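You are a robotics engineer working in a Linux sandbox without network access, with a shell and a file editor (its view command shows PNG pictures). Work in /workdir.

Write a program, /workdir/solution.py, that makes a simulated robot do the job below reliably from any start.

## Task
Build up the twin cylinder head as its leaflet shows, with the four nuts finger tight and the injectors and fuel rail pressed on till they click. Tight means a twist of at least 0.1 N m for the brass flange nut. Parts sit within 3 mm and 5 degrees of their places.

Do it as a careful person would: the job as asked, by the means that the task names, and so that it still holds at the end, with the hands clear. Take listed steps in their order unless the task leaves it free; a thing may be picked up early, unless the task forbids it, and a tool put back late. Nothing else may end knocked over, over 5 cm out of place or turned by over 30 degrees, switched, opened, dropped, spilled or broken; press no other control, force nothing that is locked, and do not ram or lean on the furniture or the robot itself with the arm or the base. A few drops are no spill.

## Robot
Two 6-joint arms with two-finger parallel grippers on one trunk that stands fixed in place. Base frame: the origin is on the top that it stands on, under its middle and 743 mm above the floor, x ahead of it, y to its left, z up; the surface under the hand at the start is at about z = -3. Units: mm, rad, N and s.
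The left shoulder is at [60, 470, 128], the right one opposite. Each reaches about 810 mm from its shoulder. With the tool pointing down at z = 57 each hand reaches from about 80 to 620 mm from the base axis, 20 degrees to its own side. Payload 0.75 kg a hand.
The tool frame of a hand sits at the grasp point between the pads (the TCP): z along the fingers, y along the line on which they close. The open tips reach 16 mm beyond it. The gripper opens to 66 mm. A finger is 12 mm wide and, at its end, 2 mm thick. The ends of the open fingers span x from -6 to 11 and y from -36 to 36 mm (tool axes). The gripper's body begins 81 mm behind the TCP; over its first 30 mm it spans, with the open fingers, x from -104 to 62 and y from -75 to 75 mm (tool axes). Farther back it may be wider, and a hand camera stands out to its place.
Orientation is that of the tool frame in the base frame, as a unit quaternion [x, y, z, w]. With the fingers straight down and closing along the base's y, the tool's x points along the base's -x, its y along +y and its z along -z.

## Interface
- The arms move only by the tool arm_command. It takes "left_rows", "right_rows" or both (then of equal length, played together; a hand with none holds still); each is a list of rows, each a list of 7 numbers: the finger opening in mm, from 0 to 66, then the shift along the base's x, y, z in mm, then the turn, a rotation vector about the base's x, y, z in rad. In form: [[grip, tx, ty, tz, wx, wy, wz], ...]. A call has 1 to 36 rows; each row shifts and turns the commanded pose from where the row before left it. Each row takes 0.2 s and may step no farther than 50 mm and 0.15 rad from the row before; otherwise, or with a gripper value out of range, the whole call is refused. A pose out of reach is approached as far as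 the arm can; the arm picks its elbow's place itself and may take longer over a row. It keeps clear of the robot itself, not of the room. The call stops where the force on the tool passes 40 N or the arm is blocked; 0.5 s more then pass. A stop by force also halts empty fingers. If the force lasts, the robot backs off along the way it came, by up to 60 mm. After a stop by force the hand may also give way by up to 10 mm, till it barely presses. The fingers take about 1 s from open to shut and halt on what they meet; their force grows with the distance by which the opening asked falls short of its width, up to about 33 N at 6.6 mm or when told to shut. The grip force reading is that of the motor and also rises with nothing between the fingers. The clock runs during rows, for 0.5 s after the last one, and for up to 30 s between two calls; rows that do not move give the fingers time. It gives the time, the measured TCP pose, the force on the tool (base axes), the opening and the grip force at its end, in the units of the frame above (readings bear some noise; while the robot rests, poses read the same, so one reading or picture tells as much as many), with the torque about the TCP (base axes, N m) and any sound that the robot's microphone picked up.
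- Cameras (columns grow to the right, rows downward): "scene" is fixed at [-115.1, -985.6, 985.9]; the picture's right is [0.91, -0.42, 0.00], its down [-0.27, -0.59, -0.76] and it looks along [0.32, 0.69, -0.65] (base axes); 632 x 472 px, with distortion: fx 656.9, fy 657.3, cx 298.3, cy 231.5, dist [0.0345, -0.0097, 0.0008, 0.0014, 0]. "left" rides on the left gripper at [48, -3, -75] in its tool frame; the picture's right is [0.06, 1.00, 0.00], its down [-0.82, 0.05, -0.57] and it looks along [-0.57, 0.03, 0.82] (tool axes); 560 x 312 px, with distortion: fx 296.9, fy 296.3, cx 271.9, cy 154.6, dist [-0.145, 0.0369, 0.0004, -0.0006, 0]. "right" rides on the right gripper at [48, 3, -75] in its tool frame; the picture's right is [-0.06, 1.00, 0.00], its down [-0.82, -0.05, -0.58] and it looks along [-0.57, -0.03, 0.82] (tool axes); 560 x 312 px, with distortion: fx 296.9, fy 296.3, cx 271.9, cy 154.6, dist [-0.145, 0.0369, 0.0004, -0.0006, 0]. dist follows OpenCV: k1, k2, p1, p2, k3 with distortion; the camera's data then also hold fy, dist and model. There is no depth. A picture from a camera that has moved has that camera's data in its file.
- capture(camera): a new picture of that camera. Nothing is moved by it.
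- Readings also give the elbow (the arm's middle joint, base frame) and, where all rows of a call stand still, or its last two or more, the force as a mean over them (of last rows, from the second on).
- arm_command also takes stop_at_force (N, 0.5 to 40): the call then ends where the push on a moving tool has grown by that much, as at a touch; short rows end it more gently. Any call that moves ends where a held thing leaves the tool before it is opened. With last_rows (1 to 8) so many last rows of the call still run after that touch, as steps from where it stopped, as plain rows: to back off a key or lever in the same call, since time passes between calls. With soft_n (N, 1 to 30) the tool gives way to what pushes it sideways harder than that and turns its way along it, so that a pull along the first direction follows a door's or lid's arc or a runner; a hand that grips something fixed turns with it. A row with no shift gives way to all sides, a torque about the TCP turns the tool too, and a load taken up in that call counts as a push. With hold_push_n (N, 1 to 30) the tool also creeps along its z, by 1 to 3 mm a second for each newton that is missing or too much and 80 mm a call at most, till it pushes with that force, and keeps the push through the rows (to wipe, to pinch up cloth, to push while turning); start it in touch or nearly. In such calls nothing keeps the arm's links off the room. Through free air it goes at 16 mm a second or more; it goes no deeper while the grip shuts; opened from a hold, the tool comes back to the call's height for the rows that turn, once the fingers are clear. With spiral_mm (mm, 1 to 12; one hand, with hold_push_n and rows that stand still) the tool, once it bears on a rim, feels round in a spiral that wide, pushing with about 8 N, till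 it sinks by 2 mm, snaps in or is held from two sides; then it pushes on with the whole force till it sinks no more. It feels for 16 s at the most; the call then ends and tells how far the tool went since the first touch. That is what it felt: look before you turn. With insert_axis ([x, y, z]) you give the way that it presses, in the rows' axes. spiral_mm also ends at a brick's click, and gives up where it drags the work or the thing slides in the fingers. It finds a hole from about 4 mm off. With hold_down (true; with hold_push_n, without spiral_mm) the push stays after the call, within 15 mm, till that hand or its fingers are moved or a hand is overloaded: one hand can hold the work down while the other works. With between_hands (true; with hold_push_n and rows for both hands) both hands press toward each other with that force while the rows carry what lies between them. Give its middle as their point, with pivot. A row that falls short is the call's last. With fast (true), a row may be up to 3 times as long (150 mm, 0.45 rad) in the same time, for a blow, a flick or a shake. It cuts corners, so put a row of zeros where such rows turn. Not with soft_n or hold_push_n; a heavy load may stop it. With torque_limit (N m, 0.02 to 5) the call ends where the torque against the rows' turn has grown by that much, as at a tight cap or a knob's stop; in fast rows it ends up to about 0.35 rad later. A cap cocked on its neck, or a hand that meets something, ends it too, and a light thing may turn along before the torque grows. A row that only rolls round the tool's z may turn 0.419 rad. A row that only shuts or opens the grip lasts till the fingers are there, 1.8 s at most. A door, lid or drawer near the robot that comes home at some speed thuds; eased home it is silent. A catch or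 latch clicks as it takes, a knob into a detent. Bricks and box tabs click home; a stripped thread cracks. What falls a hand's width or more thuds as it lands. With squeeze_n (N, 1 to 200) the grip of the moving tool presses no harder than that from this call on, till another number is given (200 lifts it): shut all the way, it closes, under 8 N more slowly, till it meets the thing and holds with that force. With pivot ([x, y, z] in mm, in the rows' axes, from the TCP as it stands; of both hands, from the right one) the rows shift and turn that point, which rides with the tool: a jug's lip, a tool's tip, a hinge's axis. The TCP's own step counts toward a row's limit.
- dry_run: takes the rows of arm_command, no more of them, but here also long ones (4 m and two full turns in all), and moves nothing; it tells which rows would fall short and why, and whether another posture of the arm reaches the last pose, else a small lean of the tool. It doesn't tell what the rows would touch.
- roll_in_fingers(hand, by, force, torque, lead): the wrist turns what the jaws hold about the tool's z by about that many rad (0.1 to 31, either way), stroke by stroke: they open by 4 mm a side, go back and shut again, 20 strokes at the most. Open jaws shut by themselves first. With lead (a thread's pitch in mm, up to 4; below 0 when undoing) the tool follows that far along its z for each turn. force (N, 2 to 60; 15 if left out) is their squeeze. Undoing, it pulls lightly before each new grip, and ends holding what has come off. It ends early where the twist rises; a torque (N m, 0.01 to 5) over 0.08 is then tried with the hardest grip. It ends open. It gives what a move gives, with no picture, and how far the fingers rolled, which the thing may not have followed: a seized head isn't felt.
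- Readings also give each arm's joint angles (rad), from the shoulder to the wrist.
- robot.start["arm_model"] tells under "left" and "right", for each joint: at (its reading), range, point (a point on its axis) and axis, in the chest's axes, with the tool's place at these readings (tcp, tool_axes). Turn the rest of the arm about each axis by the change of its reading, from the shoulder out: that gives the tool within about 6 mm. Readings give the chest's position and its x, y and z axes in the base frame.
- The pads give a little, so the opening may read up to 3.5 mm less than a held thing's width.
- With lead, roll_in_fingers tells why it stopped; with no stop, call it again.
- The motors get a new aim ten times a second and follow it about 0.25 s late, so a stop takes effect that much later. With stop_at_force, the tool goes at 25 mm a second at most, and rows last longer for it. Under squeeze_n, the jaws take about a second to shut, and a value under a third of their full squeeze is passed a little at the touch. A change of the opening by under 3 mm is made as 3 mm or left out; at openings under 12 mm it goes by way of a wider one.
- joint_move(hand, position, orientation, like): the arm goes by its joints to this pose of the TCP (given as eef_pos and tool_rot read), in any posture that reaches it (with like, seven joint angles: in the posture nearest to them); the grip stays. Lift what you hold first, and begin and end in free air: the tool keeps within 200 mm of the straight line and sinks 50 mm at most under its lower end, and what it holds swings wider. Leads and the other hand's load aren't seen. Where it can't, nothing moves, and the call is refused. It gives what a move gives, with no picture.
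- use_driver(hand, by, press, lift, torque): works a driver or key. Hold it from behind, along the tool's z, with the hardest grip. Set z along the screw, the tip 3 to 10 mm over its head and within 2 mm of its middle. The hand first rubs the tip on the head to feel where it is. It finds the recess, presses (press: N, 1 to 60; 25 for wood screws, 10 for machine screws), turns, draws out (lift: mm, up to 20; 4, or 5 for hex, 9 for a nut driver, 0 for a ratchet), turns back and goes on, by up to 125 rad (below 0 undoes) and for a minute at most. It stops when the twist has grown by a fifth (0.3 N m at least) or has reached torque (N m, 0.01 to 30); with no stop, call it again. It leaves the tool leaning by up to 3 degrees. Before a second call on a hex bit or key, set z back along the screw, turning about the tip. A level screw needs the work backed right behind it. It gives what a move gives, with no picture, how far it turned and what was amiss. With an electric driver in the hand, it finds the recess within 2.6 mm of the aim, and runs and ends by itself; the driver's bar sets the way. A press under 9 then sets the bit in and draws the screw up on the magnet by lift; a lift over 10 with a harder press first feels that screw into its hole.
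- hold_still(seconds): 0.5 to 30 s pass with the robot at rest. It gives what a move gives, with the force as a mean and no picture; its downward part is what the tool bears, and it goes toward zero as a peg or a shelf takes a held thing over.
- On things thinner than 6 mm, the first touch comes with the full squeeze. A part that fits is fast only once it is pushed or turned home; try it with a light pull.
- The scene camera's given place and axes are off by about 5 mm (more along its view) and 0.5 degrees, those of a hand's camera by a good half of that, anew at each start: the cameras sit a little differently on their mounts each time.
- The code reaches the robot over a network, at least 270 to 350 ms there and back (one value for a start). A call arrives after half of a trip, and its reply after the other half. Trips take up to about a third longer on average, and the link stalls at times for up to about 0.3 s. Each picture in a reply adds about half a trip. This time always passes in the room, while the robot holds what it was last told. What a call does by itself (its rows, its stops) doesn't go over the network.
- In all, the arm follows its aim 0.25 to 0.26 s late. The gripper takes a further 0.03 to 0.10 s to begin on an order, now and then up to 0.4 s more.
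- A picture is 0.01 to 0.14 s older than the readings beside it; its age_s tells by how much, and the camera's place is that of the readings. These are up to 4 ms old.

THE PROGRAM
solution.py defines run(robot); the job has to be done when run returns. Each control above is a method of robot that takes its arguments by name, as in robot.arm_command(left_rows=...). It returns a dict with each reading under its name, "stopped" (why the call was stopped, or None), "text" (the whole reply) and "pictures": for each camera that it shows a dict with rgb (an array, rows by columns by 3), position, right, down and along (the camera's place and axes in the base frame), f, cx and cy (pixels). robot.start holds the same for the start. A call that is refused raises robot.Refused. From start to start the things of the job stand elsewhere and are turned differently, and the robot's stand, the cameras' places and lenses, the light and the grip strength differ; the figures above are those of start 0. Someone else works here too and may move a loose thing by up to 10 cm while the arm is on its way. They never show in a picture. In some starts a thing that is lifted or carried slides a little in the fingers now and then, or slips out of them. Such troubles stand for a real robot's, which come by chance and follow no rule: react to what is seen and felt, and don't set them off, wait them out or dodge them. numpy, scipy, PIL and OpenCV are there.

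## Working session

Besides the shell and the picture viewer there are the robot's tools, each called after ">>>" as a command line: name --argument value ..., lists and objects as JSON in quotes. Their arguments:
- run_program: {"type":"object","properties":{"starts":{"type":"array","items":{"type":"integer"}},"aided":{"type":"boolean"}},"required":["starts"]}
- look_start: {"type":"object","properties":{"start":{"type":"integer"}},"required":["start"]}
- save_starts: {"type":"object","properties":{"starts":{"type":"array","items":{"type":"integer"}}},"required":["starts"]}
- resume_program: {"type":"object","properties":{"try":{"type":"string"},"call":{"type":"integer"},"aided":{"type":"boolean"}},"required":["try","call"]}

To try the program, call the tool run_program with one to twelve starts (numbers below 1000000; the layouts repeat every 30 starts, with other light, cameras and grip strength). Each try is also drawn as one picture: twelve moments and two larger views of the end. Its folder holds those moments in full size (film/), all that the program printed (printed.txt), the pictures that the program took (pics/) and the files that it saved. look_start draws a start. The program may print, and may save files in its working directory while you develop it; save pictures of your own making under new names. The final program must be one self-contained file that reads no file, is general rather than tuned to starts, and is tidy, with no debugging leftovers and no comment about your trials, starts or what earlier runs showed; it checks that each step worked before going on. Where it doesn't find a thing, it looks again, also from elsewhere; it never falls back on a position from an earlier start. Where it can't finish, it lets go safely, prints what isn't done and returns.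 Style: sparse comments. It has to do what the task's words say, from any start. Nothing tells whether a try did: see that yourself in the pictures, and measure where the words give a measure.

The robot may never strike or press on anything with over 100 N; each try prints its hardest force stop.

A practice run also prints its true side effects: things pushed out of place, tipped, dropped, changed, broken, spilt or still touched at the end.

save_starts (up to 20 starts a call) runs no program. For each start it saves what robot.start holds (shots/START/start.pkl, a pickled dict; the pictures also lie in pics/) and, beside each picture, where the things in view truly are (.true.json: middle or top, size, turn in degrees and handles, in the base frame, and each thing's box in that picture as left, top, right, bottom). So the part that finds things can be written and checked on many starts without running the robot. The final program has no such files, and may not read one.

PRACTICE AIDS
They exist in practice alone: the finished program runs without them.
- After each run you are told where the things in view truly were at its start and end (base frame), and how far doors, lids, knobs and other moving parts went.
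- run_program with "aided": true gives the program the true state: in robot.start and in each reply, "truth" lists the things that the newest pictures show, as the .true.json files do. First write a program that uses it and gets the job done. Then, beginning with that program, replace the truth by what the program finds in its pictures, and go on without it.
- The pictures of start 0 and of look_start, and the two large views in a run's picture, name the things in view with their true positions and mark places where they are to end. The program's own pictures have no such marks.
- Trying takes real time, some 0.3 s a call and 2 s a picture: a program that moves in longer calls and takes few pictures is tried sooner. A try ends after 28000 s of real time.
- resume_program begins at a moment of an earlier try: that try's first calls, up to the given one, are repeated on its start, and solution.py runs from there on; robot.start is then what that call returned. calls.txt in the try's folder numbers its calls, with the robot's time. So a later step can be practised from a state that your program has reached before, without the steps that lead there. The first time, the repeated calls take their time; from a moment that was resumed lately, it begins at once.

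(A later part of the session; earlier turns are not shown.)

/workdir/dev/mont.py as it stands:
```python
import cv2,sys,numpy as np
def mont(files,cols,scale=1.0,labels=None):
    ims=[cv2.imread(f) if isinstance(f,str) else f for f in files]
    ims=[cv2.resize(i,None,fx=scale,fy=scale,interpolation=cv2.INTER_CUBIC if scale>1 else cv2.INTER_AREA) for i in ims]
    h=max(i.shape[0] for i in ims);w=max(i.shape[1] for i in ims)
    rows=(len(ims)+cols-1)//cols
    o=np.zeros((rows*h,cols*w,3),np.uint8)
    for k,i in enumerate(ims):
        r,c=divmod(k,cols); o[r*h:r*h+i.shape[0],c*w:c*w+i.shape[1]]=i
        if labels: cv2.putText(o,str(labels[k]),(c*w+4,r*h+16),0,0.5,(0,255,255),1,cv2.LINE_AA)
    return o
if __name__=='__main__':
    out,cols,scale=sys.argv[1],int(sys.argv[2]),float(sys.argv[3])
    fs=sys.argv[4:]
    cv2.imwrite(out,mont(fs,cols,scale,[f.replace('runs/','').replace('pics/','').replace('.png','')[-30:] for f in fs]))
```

View /workdir/v/a.jpg

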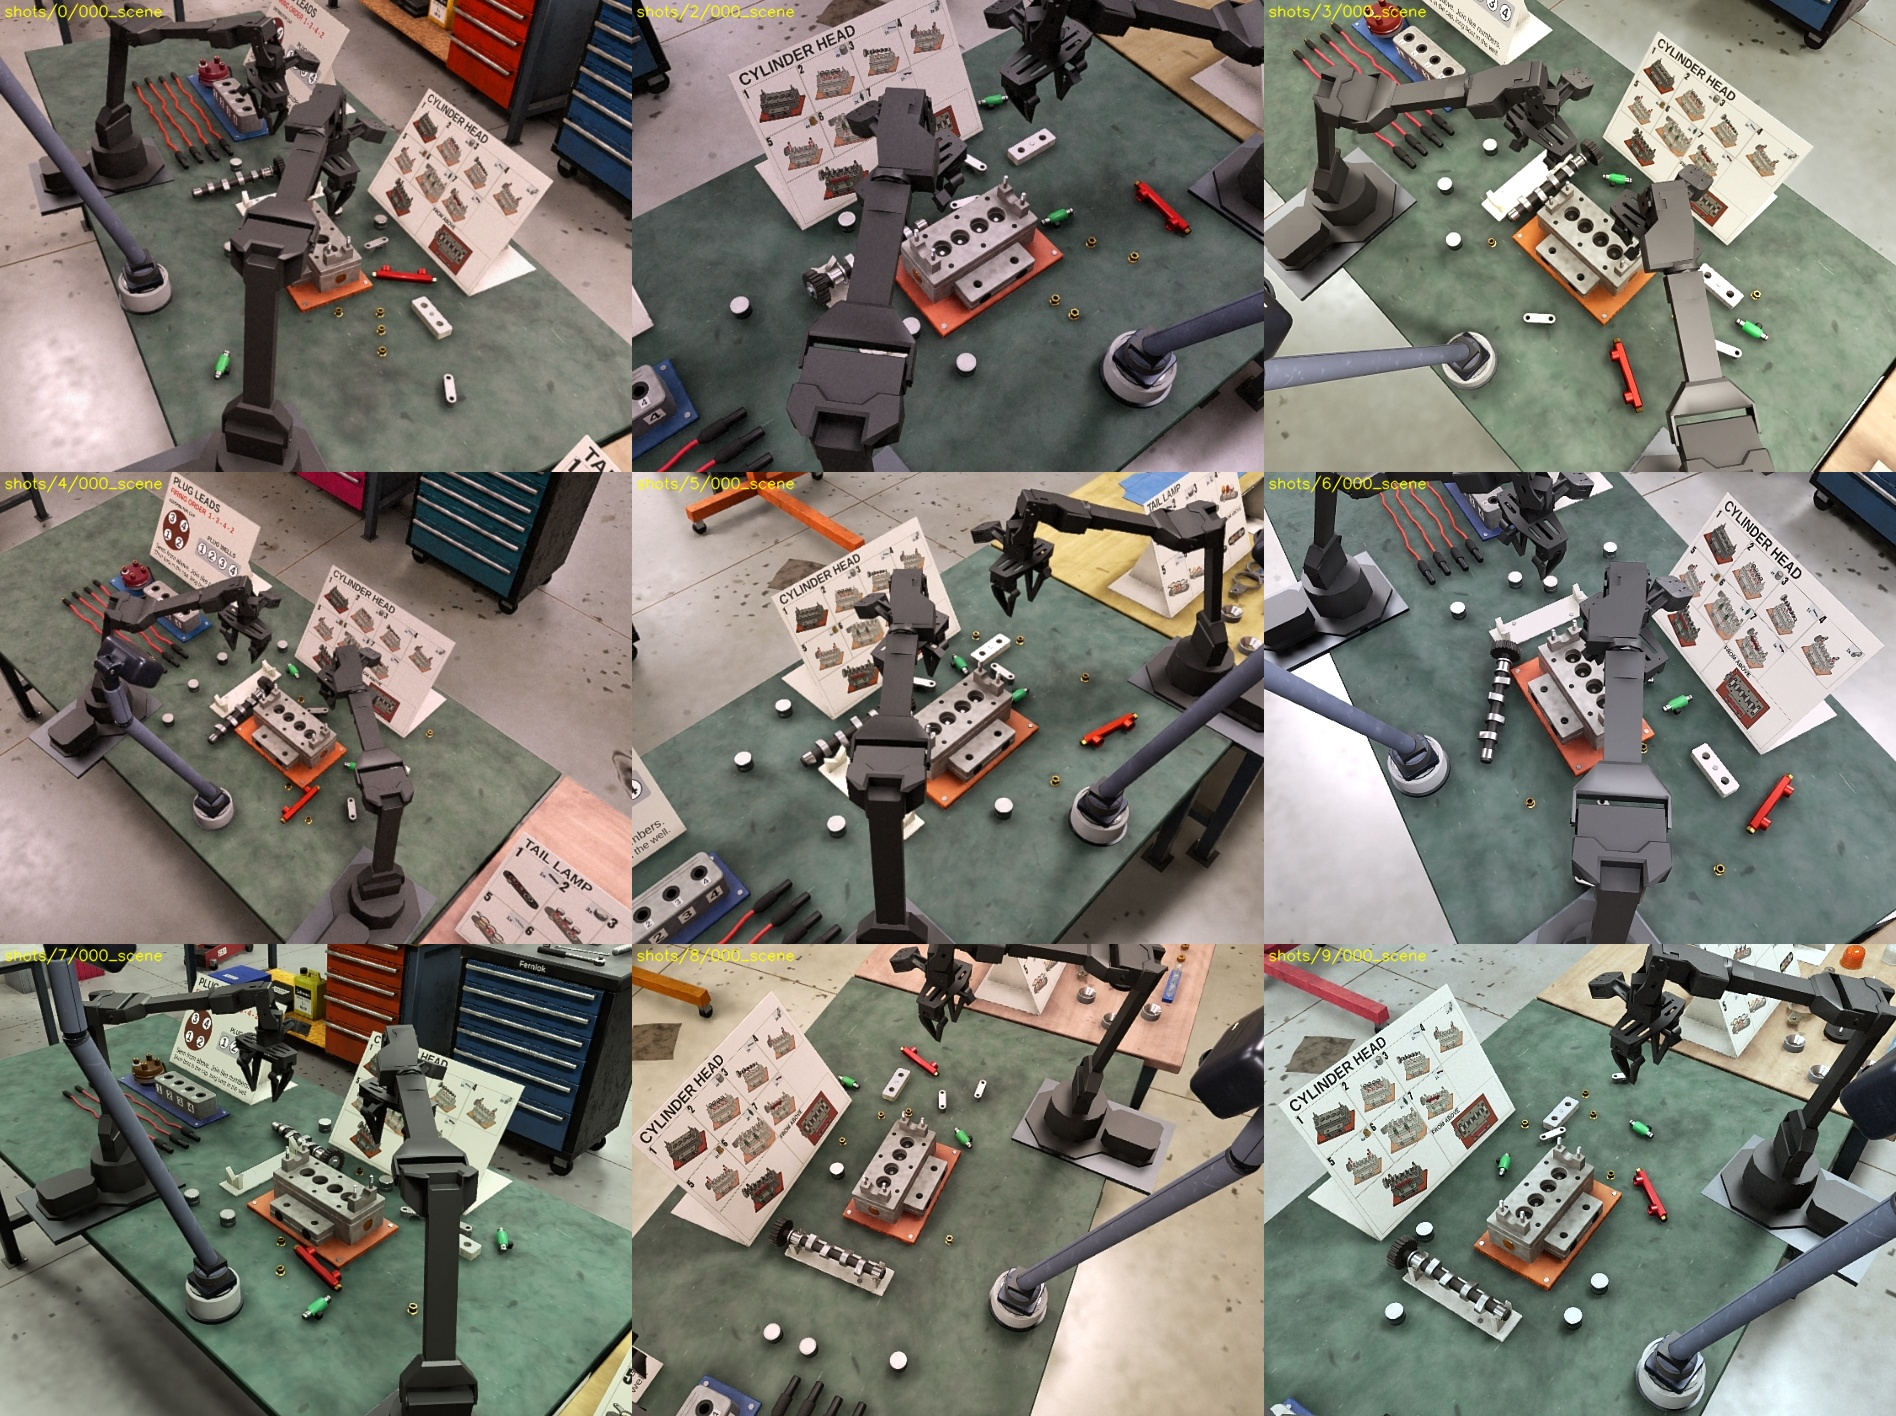

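View /workdir/v/b.jpg

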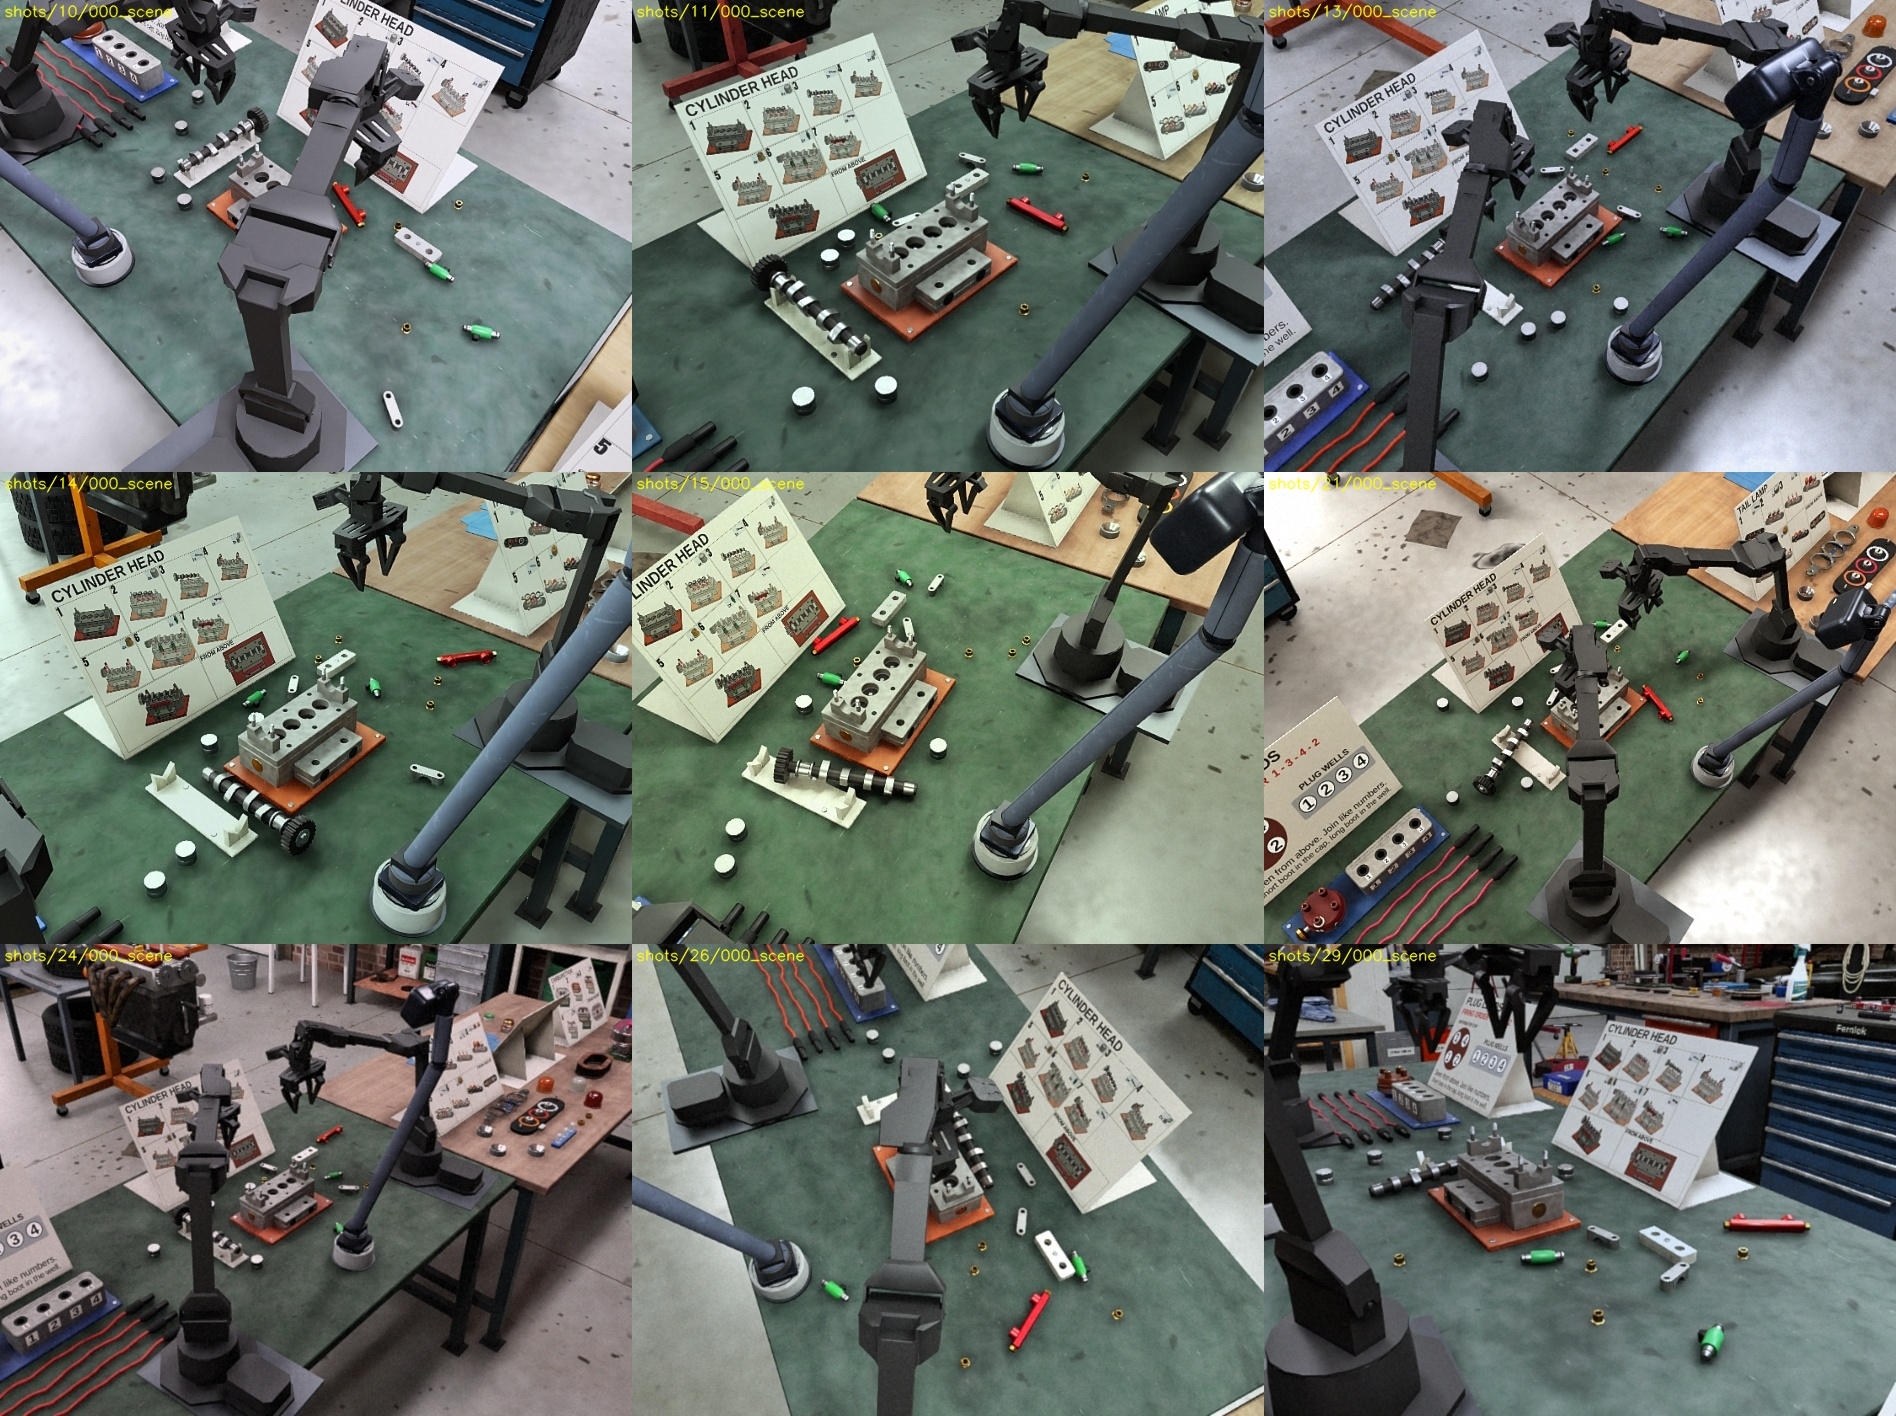

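```bash
cd /workdir; cat > dev/sv.py <<'E'
import json,pickle,collections
import numpy as np
A=collections.defaultdict(list)
for s in range(30):
    th={}
    for c in ['scene','left','right']:
        for t in json.load(open(f'shots/{s}/pics/000_{c}.true.json'))['things']:
            th[(t['name'],tuple(t.get('centre',t.get('top',[]))))]=t
    for k,t in th.items(): A[k[0]].append((s,t))
for n in ['camshaft','fuel rail','cylinder head leaflet']:
    print(n)
    for s,t in A[n]: print(' ',s,[int(x) for x in t['centre']],[int(x) for x in t['size']],int(t['yaw']),t['tilt'],end=';')
    print()
for n in ['port injector','cam bearing cap','brass flange nut','shimmed tappet']:
    print(n,collections.Counter(t['tilt'] for s,t in A[n]))
    c=np.array([t['centre'] for s,t in A[n]]); print(c.min(0),c.max(0)); z=np.array([t['size'] for s,t in A[n]]); print(z.min(0),z.max(0))
print(set(k for n in A for s,t in A[n] for k in t))
import cv2
im=np.full((800,1300,3),255,np.uint8)
col={'camshaft':(0,0,0),'fuel rail':(0,0,255),'port injector':(0,200,0),'cam bearing cap':(255,0,0),'brass flange nut':(0,160,220),'shimmed tappet':(150,150,150),'cylinder head leaflet':(255,0,255),'long lead boot':(255,255,0)}
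P=lambda x,y:(int(650-y),int(750-x))
for x in range(0,800,100): cv2.line(im,P(x,-650),P(x,650),(230,230,230)); cv2.putText(im,str(x),P(x,640),0,.4,(0,0,0))
for y in range(-600,700,100): cv2.line(im,P(-50,y),P(750,y),(230,230,230)); cv2.putText(im,str(y),P(-30,y),0,.4,(0,0,0))
for n in col:
    for s,t in A[n]:
        x,y,_=t['centre']; cv2.circle(im,P(x,y),4,col[n],-1)
        if n in('camshaft','fuel rail'):
            a=np.radians(t['yaw']);L=t['size'][0]/2
            cv2.line(im,P(x-L*np.cos(a),y-L*np.sin(a)),P(x+L*np.cos(a),y+L*np.sin(a)),col[n],1)
for y in(470,-470): cv2.circle(im,P(60,y),50,(0,0,0))
cv2.imwrite('v/a.png',im)
E
python3 dev/sv.py
```

```text
camshaft
  0 [310, 269, 18] [244, 60, 60] 177 9;  1 [396, 269, 28] [240, 59, 59] 173 0;  2 [437, 183, 16] [252, 62, 62] -92 11;  3 [410, 152, 18] [269, 66, 66] 173 9;  4 [279, 155, 22] [262, 64, 64] 179 9;  5 [491, 173, 21] [274, 67, 67] 83 13;  6 [194, 33, 15] [261, 64, 64] -132 13;  7 [480, 295, 17] [275, 68, 68] 83 9;  8 [368, 90, 30] [245, 60, 60] -176 0;  9 [382, 114, 37] [247, 61, 61] -173 0;  10 [355, 111, 32] [240, 59, 59] -174 0;  11 [385, 102, 31] [265, 65, 65] -177 0;  12 [534, 342, 18] [263, 65, 65] -87 9;  13 [474, 125, 13] [238, 59, 59] 91 9;  14 [292, 37, 21] [247, 61, 61] 0 9;  15 [298, 38, 19] [254, 63, 63] -156 12;  16 [410, 270, 41] [270, 67, 67] 179 0;  17 [360, 170, 35] [237, 58, 58] 177 0;  18 [402, 215, 35] [242, 60, 60] 180 0;  19 [402, 348, 18] [249, 61, 61] 88 13;  20 [341, 205, 31] [261, 64, 64] -175 0;  21 [455, 293, 23] [247, 61, 61] -82 3;  22 [427, 184, 22] [265, 65, 65] 121 10;  23 [301, 247, 20] [241, 59, 59] 14 8;  24 [339, 175, 35] [236, 58, 58] 174 0;  25 [415, 292, 33] [239, 59, 59] 178 0;  26 [444, 145, 15] [242, 60, 60] -90 10;  27 [367, 95, 36] [249, 61, 61] -178 0;  28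 [142, 223, 23] [261, 64, 64] 141 8;  29 [287, 53, 15] [236, 58, 58] -172 9;
fuel rail
  0 [513, -175, 7] [134, 21, 27] -32 97;  1 [265, -348, 1] [131, 21, 26] -12 97;  2 [174, -285, 1] [138, 22, 28] -9 97;  3 [190, -248, 5] [147, 23, 29] 58 97;  4 [157, -160, 9] [143, 23, 29] -4 97;  5 [106, -201, 8] [150, 24, 30] 75 97;  6 [484, -438, 3] [143, 23, 29] -167 97;  7 [210, -63, 4] [150, 24, 30] -96 97;  8 [473, -484, 3] [134, 21, 27] 162 97;  9 [241, -286, 9] [135, 21, 27] -33 97;  10 [467, -189, 5] [131, 21, 26] -106 97;  11 [327, -406, 1] [145, 23, 29] -174 97;  12 [409, -202, 5] [144, 23, 29] 75 97;  13 [388, -498, 1] [130, 21, 26] -92 97;  14 [284, -590, 9] [135, 21, 27] 55 97;  15 [548, -249, 3] [139, 22, 28] -97 97;  16 [432, -388, 10] [148, 23, 30] 17 97;  17 [371, -512, 8] [130, 20, 26] 121 97;  18 [430, -292, 8] [133, 21, 27] -92 97;  19 [479, -353, 3] [136, 22, 27] -42 97;  20 [205, -323, 1] [143, 23, 29] -174 97;  21 [226, -85, 8] [135, 21, 27] -22 97;  22 [341, -272, 8] [145, 23, 29] -20 97;  23 [473, -388, 6] [132, 21, 26] 126 97;  24 [384, -470, 8] [129, 20, 26] 85 97;  25 [151, -152, 6] [131, 21, 26] -155 97;  26 [394, -248, 4] [132, 21, 26] 33 97;  27 [485, -192, 7] [136, 22, 27] -44 97;  28 [537, -511, 8] [143, 23, 29] -175 97;  29 [698, -363, 4] [129, 20, 26] -29 97;
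cylinder head leaflet
  1 [647, 12, 133] [450, 206, 284] -97 0;  2 [653, 16, 124] [422, 193, 266] -95 0;  3 [667, -44, 119] [394, 181, 249] -94 0;  4 [634, -49, 138] [441, 202, 278] -96 0;  5 [656, -22, 127] [412, 189, 261] -90 0;  6 [664, -163, 122] [411, 188, 259] -98 0;  7 [661, 73, 127] [426, 195, 269] -88 0;  10 [650, -70, 136] [446, 204, 281] -85 0;  12 [638, -17, 117] [388, 178, 245] -93 0;  16 [672, 89, 136] [434, 199, 274] -94 0;  17 [626, -72, 130] [416, 191, 263] -93 0;  18 [684, -20, 129] [416, 191, 263] -89 0;  19 [626, 83, 119] [400, 183, 253] -88 0;  20 [673, -47, 119] [406, 186, 257] -93 0;  21 [684, 3, 136] [436, 200, 275] -96 0;  22 [691, 12, 123] [400, 183, 252] -94 0;  23 [649, 65, 127] [416, 191, 263] -89 0;  24 [594, -78, 136] [437, 200, 276] -96 0;  25 [669, 13, 129] [422, 193, 266] -90 0;  27 [659, -126, 124] [404, 185, 255] -88 0;
port injector Counter({90: 58})
[  77. -558.    0.] [627. 143.   9.]
[19. 27. 61.] [23. 32. 71.]
cam bearing cap Counter({0: 58})
[  82. -557.    0.] [608. 112.   9.]
[17. 59. 18.] [20. 69. 20.]
brass flange nut Counter({0: 117})
[  85. -587.   -3.] [645. 157.   6.]
[16. 16. 12.] [18. 18. 14.]
shimmed tappet Counter({0: 118})
[  85. -119.    3.] [703. 528.  13.]
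[30. 30. 24.] [34. 34. 28.]
{'centre', 'foot_top_z', 'name', 'box', 'size', 'yaw', 'tilt'}
```

View /workdir/v/a.png

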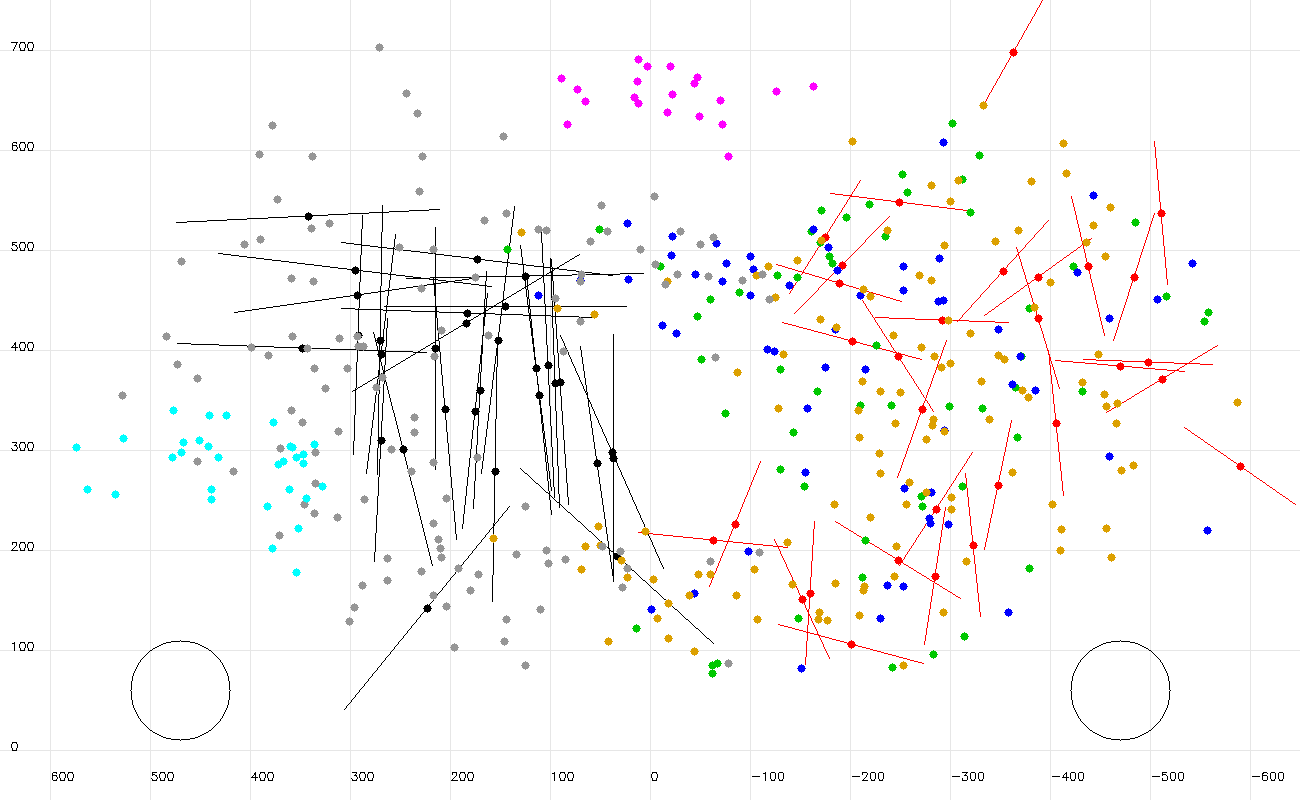

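```bash
cd /workdir; cat > solution.py <<'E'
import numpy as np, pickle, os, sys, time
from scipy.spatial.transform import Rotation as Rot
DOWN=np.diag([-1.,1,-1])
def run(robot):
    print(os.getcwd(), os.path.exists('/workdir/dev'), sys.version, [a for a in dir(robot) if not a.startswith('_')], os.cpu_count())
    st=[robot.start]; log=[]
    def call(n,**k):
        t=time.time()
        r=getattr(robot,n)(**k)
        log.append((n,k,r)); 
        if 'left_eef_pos' in r: st[0]=r
        print(n,'real',round(time.time()-t,2),list(r.get('pictures',{})),r.get('stopped'),r.get('t'))
        return r
    def move(h,p,R,g=66):
        p0=np.array(st[0][h+'_eef_pos']);R0=Rot.from_quat(st[0][h+'_tool_rot']).as_matrix()
        d=np.array(p)-p0; w=Rot.from_matrix(R@R0.T).as_rotvec()
        n=int(max(np.linalg.norm(d)/30,np.linalg.norm(w)/.12))+1
        r=call('arm_command',**{h+'_rows':[[g,*(d/n),*(w/n)]]*n+[[g,0,0,0,0,0,0]]*2})
        print('  want',np.round(p),'got',r[h+'_eef_pos'],np.degrees(Rot.from_matrix(Rot.from_quat(r[h+'_tool_rot']).as_matrix()@R.T).as_rotvec()).round(2),r[h+'_force'])
        return r
    print(robot.start['truth'])
    lf=[t for t in robot.start['truth']['things'] if 'leaflet' in t['name']][0] if isinstance(robot.start['truth'],dict) else [t for t in robot.start['truth'] if 'leaflet' in t['name']][0]
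    c=np.array(lf['centre']); yaw=np.radians(lf['yaw']+90)
    Rz=Rot.from_rotvec([0,0,yaw]).as_matrix()
    r=move('right',[300,-400,280],DOWN)
    print(r['text']); print({k:v for k,v in r.items() if k not in('pictures','text','truth')})
    R=Rz@Rot.from_rotvec([0,-np.radians(30),0]).as_matrix()@DOWN
    r=call('capture',camera='scene'); print(r['text'], list(r))
    r=call('dry_run',left_rows=[[66,0,-600,0,0,0,0]]); print(r)
    cam=np.array([48,-3,-75.]); al=R@np.array([-.57,.03,.82])
    def at(u,v,dist):
        P=c+Rz@np.array([-48+v*0.36,u,v])
        return P-al*dist-R@cam+R@np.array([-.82,.05,-.57])*dist*0.12
    move('left',at(0,0,330),R); call('capture',camera='left')
    for v,us in((70,(158,53,-53,-158)),(-5,(-53,53,158))):
        for u in us:
            move('left',at(u,v,150),R); call('capture',camera='left')
    R=Rz@Rot.from_rotvec([0,-np.radians(15),0]).as_matrix()@DOWN;al=R@np.array([-.57,.03,.82])
    for u in(105,-105):
        move('left',at(u,-85,150),R); call('capture',camera='left')
    pickle.dump(log,open('log.pkl','wb'))
E
```

```text
(no output)
```

>>> run_program --starts '[25]' --aided true

```text
start 25: the program ran to its end; ended at 27 s after 23 calls; force stops 0; side effects: none; picture: runs/004_start25/film.png
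truly, at the start (base frame, mm): shimmed tappet middle [501.0, 217.0, 8.0], turned 131.0 degrees; shimmed tappet middle [244.0, 125.0, 8.0], turned 61.0 degrees; shimmed tappet middle [289.0, 453.0, 8.0], turned 75.0 degrees; shimmed tappet middle [302.0, 370.0, 8.0], turned 130.0 degrees; camshaft middle [415.0, 292.0, 33.0], turned 178.0 degrees; cam bearing cap middle [342.0, -157.0, 5.0], turned 42.0 degrees; brass flange nut middle [431.0, -170.0, 2.0], turned 137.0 degrees; brass flange nut middle [454.0, -220.0, 2.0], turned -133.0 degrees; brass flange nut middle [469.0, -17.0, 2.0], turned 142.0 degrees; brass flange nut middle [475.0, -106.0, 2.0], turned -32.0 degrees; port injector middle [342.0, -332.0, 5.0], turned -61.0 degrees; port injector middle [337.0, -75.0, 5.0], turned 56.0 degrees; fuel rail middle [151.0, -152.0, 6.0], turned -155.0 degrees; cylinder head leaflet middle [669.0, 13.0, 129.0], turned -90.0 degrees
truly, at the end (base frame, mm): shimmed tappet middle [501.0, 217.0, 8.0], turned 131.0 degrees; shimmed tappet middle [244.0, 125.0, 8.0], turned 61.0 degrees; shimmed tappet middle [289.0, 453.0, 8.0], turned 75.0 degrees; shimmed tappet middle [302.0, 370.0, 8.0], turned 130.0 degrees; camshaft middle [415.0, 292.0, 33.0], turned 178.0 degrees; cam bearing cap middle [221.0, 3.0, 5.0], turned -41.0 degrees; cam bearing cap middle [342.0, -157.0, 5.0], turned 42.0 degrees; brass flange nut middle [469.0, -17.0, 2.0], turned 142.0 degrees; brass flange nut middle [475.0, -106.0, 2.0], turned -32.0 degrees; port injector middle [342.0, -332.0, 5.0], turned -61.0 degrees; port injector middle [337.0, -75.0, 5.0], turned 56.0 degrees; fuel rail middle [151.0, -152.0, 6.0], turned -155.0 degrees; cylinder head leaflet middle [669.0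, 13.0, 129.0], turned -90.0 degrees
: 137.0, 'tilt': 0, 'foot_top_z': [-4.0, 8.0]}, {'name': 'brass flange nut', 'centre': [454.0, -220.0, 2.0], 'size': [16.0, 16.0, 12.0], 'yaw': -133.0, 'tilt': 0, 'foot_top_z': [-4.0, 8.0]}, {'name': 'brass flange nut', 'centre': [469.0, -17.0, 2.0], 'size': [16.0, 16.0, 12.0], 'yaw': 142.0, 'tilt': 0, 'foot_top_z': [-4.0, 8.0]}, {'name': 'brass flange nut', 'centre': [475.0, -106.0, 2.0], 'size': [16.0, 16.0, 12.0], 'yaw': -32.0, 'tilt': 0, 'foot_top_z': [-4.0, 8.0]}, {'name': 'port injector', 'centre': [342.0, -332.0, 5.0], 'size': [20.0, 28.0, 62.0], 'yaw': -61.0, 'tilt': 90, 'foot_top_z': [-7.0, 17.0]}, {'name': 'port injector', 'centre': [337.0, -75.0, 5.0], 'size': [20.0, 28.0, 62.0], 'yaw': 56.0, 'tilt': 90, 'foot_top_z': [-7.0, 17.0]}, {'name': 'fuel rail', 'centre': [151.0, -152.0, 6.0], 'size': [131.0, 21.0, 26.0], 'yaw': -155.0, 'tilt': 97, 'foot_top_z': [-6.0, 18.0]}], 'pictures': {}}
arm_command real 0.95 [] None 6.9
  want [419.   8. 264.] got [412.7, 16.6, 264.1] [-0.27  1.18 -0.31] [-1.3, 2.6, 0.2]
capture real 0.78 ['left'] None None
arm_command real 1.2 [] None 10.6
  want [597. 170. 238.] got [596.4, 170.2, 234.9] [ 0.03  0.45 -0.11] [-7.3, 4.6, -3.4]
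capture real 0.63 ['left'] None None
arm_command real 0.51 [] None 12.2
  want [597.  65. 238.] got [597.3, 160.7, 234.5] [-0.11  0.45 -0.03] [-2.6, 2.4, -0.5]
capture real 0.4 ['left'] None None
arm_command real 0.49 [] None 13.8
  want [597. -41. 238.] got [596.2, 158.2, 233.8] [-0.05  0.34 -0.25] [-3.0, 1.5, -1.0]
capture real 0.38 ['left'] None None
arm_command real 0.47 [] None 15.4
  want [ 597. -146.  238.] got [595.4, 156.7, 233.7] [-0.05  0.34 -0.25] [-1.6, 1.6, -0.5]
capture real 0.38 ['left'] None None
arm_command real 0.54 [] None 17.0
  want [570. -41. 163.] got [593.2, 150.3, 228.7] [ 0.2   0.57 -0.3 ] [-1.6, 1.2, 0.3]
capture real 0.36 ['left'] None None
arm_command real 0.66 [] None 19.2
  want [570.  65. 163.] got [571.9, 87.2, 184.4] [-0.39 -0.27  0.13] [-0.6, 0.1, 0.5]
capture real 0.36 ['left'] None None
arm_command real 0.74 [] None 21.7
  want [570. 170. 163.] got [569.3, 169.6, 138.5] [1.53 1.76 0.05] [2.4, -2.7, -0.7]
capture real 0.51 ['left'] None None
arm_command real 0.68 [] None 24.1
  want [553. 117.  94.] got [554.9, 118.8, 115.2] [-1.11 -1.44  0.55] [-7.6, 5.1, -1.3]
capture real 0.35 ['left'] None None
arm_command real 0.55 [] None 26.0
  want [553. -93.  94.] got [554.1, 86.4, 111.8] [-1.18 -1.44  0.19] [-2.9, 2.7, 1.1]
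capture real 0.37 ['left'] None None
```

```bash
cd /workdir; ls runs/004_start25 runs/004_start25/pics; cut -c1-700 runs/004_start25/printed.txt | head -50; python3 dev/mont.py v/a.jpg 3 1 runs/004_start25/pics/*left.png; python3 -c "
import cv2; i=cv2.imread('v/a.jpg'); cv2.imwrite('v/a.jpg',i[::-1,::-1])"
```

```text
runs/004_start25:
calls.txt
film
film.png
log.pkl
pics
printed.txt
solution.py

runs/004_start25/pics:
000_left.json
000_left.png
000_right.json
000_right.png
000_scene.json
000_scene.png
002_scene.json
002_scene.png
005_left.json
005_left.png
008_left.json
008_left.png
010_left.json
010_left.png
012_left.json
012_left.png
014_left.json
014_left.png
017_left.json
017_left.png
019_left.json
019_left.png
022_left.json
022_left.png
024_left.json
024_left.png
026_left.json
026_left.png
/workdir/runs/004_start25 True 3.13.15 (main, Aug  5 2026, 12:25:43) [GCC 15.3.0] ['Refused', 'start'] 2
[{'name': 'shimmed tappet', 'centre': [501.0, 217.0, 8.0], 'size': [30.0, 30.0, 24.0], 'yaw': 131.0, 'tilt': 0, 'foot_top_z': [-4.0, 20.0]}, {'name': 'shimmed tappet', 'centre': [244.0, 125.0, 8.0], 'size': [30.0, 30.0, 24.0], 'yaw': 61.0, 'tilt': 0, 'foot_top_z': [-4.0, 20.0]}, {'name': 'shimmed tappet', 'centre': [289.0, 453.0, 8.0], 'size': [30.0, 30.0, 24.0], 'yaw': 75.0, 'tilt': 0, 'foot_top_z': [-4.0, 20.0]}, {'name': 'shimmed tappet', 'centre': [302.0, 370.0, 8.0], 'size': [30.0, 30.0, 24.0], 'yaw': 130.0, 'tilt': 0, 'foot_top_z': [-4.0, 20.0]}, {'name': 'camshaft', 'centre': [415.0, 292.0, 33.0], 'size': [239.0, 59.0, 59.0], 'yaw': 178.0, 'tilt': 0, 'foot_top_z': [4.0, 63.0]}, {'name
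arm_command real 1.3 [] None 3.5
  want [ 300 -400  280] got [304.1, -399.8, 285.3] [0.69 0.46 0.  ] [3.1, 1.5, 2.3]
t: 3.5
left_eef_pos: [301.3, 187.3, 301.0]
left_tool_rot: [0.0, 1.0, 0.003, -0.003]
left_force: [1.6, -1.6, 1.5]
left_mean force: [0.89, -1.1, 1.63]
left_moment: [0.08, 0.11, -0.01]
left_finger_gap: 66.0
left_grasp_force: 0.0
left_joint angles: [0.864, 0.082, 0.0, 1.223, 0.002, 1.845, 0.864]
left_elbow: [115.0, 406.0, 421.9]
right_eef_pos: [304.1, -399.8, 285.3]
right_tool_rot: [0.0, 1.0, 0.006, -0.004]
right_force: [3.1, 1.5, 2.3]
right_mean force: [3.99, 1.32, 2.0]
right_moment: [-0.03, -0.02, 0.0]
right_finger_gap: 66.0
right_grasp_force: 0.1
right_joint angles: [0.269, -0.326, 0.0, 1.717, 0.016, 1.758, 0.271]
right_elbow: [22.2, -481.1, 431.0]
right joints allow a turn about the tool's z of: [2.793, -3.316]
chest position: [-0.2, -0.0, 127.9]
chest axes: [[1.0, 0.0, 0.0], [0.0, 1.0, 0.0], [0.0, 0.0, 1.0]]
{'stopped': None, 't': 3.5, 'left_eef_pos': [301.3, 187.3, 301.0], 'left_tool_rot': [0.0, 1.0, 0.003, -0.003], 'left_force': [1.6, -1.6, 1.5], 'left_mean force': [0.89, -1.1, 1.63], 'left_moment': [0.08, 0.11, -0.01], 'left_finger_gap': 66.0, 'left_grasp_force': 0.0, 'left_joint angles': [0.864, 0.082, 0.0, 1.223, 0.002, 1.845, 0.864], 'left_elbow': [115.0, 406.0, 421.9], 'right_eef_pos': [304.1, -399.8, 285.3], 'right_tool_rot': [0.0, 1.0, 0.006, -0.004], 'right_force': [3.1, 1.5, 2.3], 'right_mean force': [3.99, 1.32, 2.0], 'right_moment': [-0.03, -0.02, 0.0], 'right_finger_gap': 66.0, 'right_grasp_force': 0.1, 'right_joint angles': [0.269, -0.326, 0.0, 1.717, 0.016, 1.758, 0.271], 'right_
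capture real 0.62 ['scene'] None None
taken ['stopped', 'text', 'taken', 'truth', 'pictures']
dry_run real 0.23 [] None None
{'stopped': None, 'text': 'left hand would fall short: row 1 (row 1: joint 5 at its end (1 is at the shoulder); short by 472.0 mm and 0.0 rad; no clear posture reaches the last pose from here)', 'left hand would fall short': 'row 1 (row 1: joint 5 at its end (1 is at the shoulder); short by 472.0 mm and 0.0 rad; no clear posture reaches the last pose from here)', 'truth': [{'name': 'shimmed tappet', 'centre': [501.0, 217.0, 8.0], 'size': [30.0, 30.0, 24.0], 'yaw': 131.0, 'tilt': 0, 'foot_top_z': [-4.0, 20.0]}, {'name': 'shimmed tappet', 'centre': [244.0, 125.0, 8.0], 'size': [30.0, 30.0, 24.0], 'yaw': 61.0, 'tilt': 0, 'foot_top_z': [-4.0, 20.0]}, {'name': 'shimmed tappet', 'centre': [289.0, 
arm_command real 0.95 [] None 6.9
  want [419.   8. 264.] got [412.7, 16.6, 264.1] [-0.27  1.18 -0.31] [-1.3, 2.6, 0.2]
capture real 0.78 ['left'] None None
arm_command real 1.2 [] None 10.6
  want [597. 170. 238.] got [596.4, 170.2, 234.9] [ 0.03  0.45 -0.11] [-7.3, 4.6, -3.4]
capture real 0.63 ['left'] None None
arm_command real 0.51 [] None 12.2
  want [597.  65. 238.] got [597.3, 160.7, 234.5] [-0.11  0.45 -0.03] [-2.6, 2.4, -0.5]
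capture real 0.4 ['left'] None None
arm_command real 0.49 [] None 13.8
  want [597. -41. 238.] got [596.2, 158.2, 233.8] [-0.05  0.34 -0.25] [-3.0, 1.5, -1.0]
capture real 0.38 ['left'] None None
arm_command real 0.47 [] None 15.4
  want [ 597. -146.  238.] got [595.4, 156.7, 233.7] [-0.05  0.34 -0.25] [-1.6, 1.6, -0.5]
capture real 0.38 ['left'] None None
arm_command real 0.54 [] None 17.0
  want [570. -41. 163.] got [593.2, 150.3, 228.7] [ 0.2   0.57 -0.3 ] [-1.6, 1.2, 0.3]
capture real 0.36 ['left'] None None
arm_command real 0.66 [] None 19.2
```

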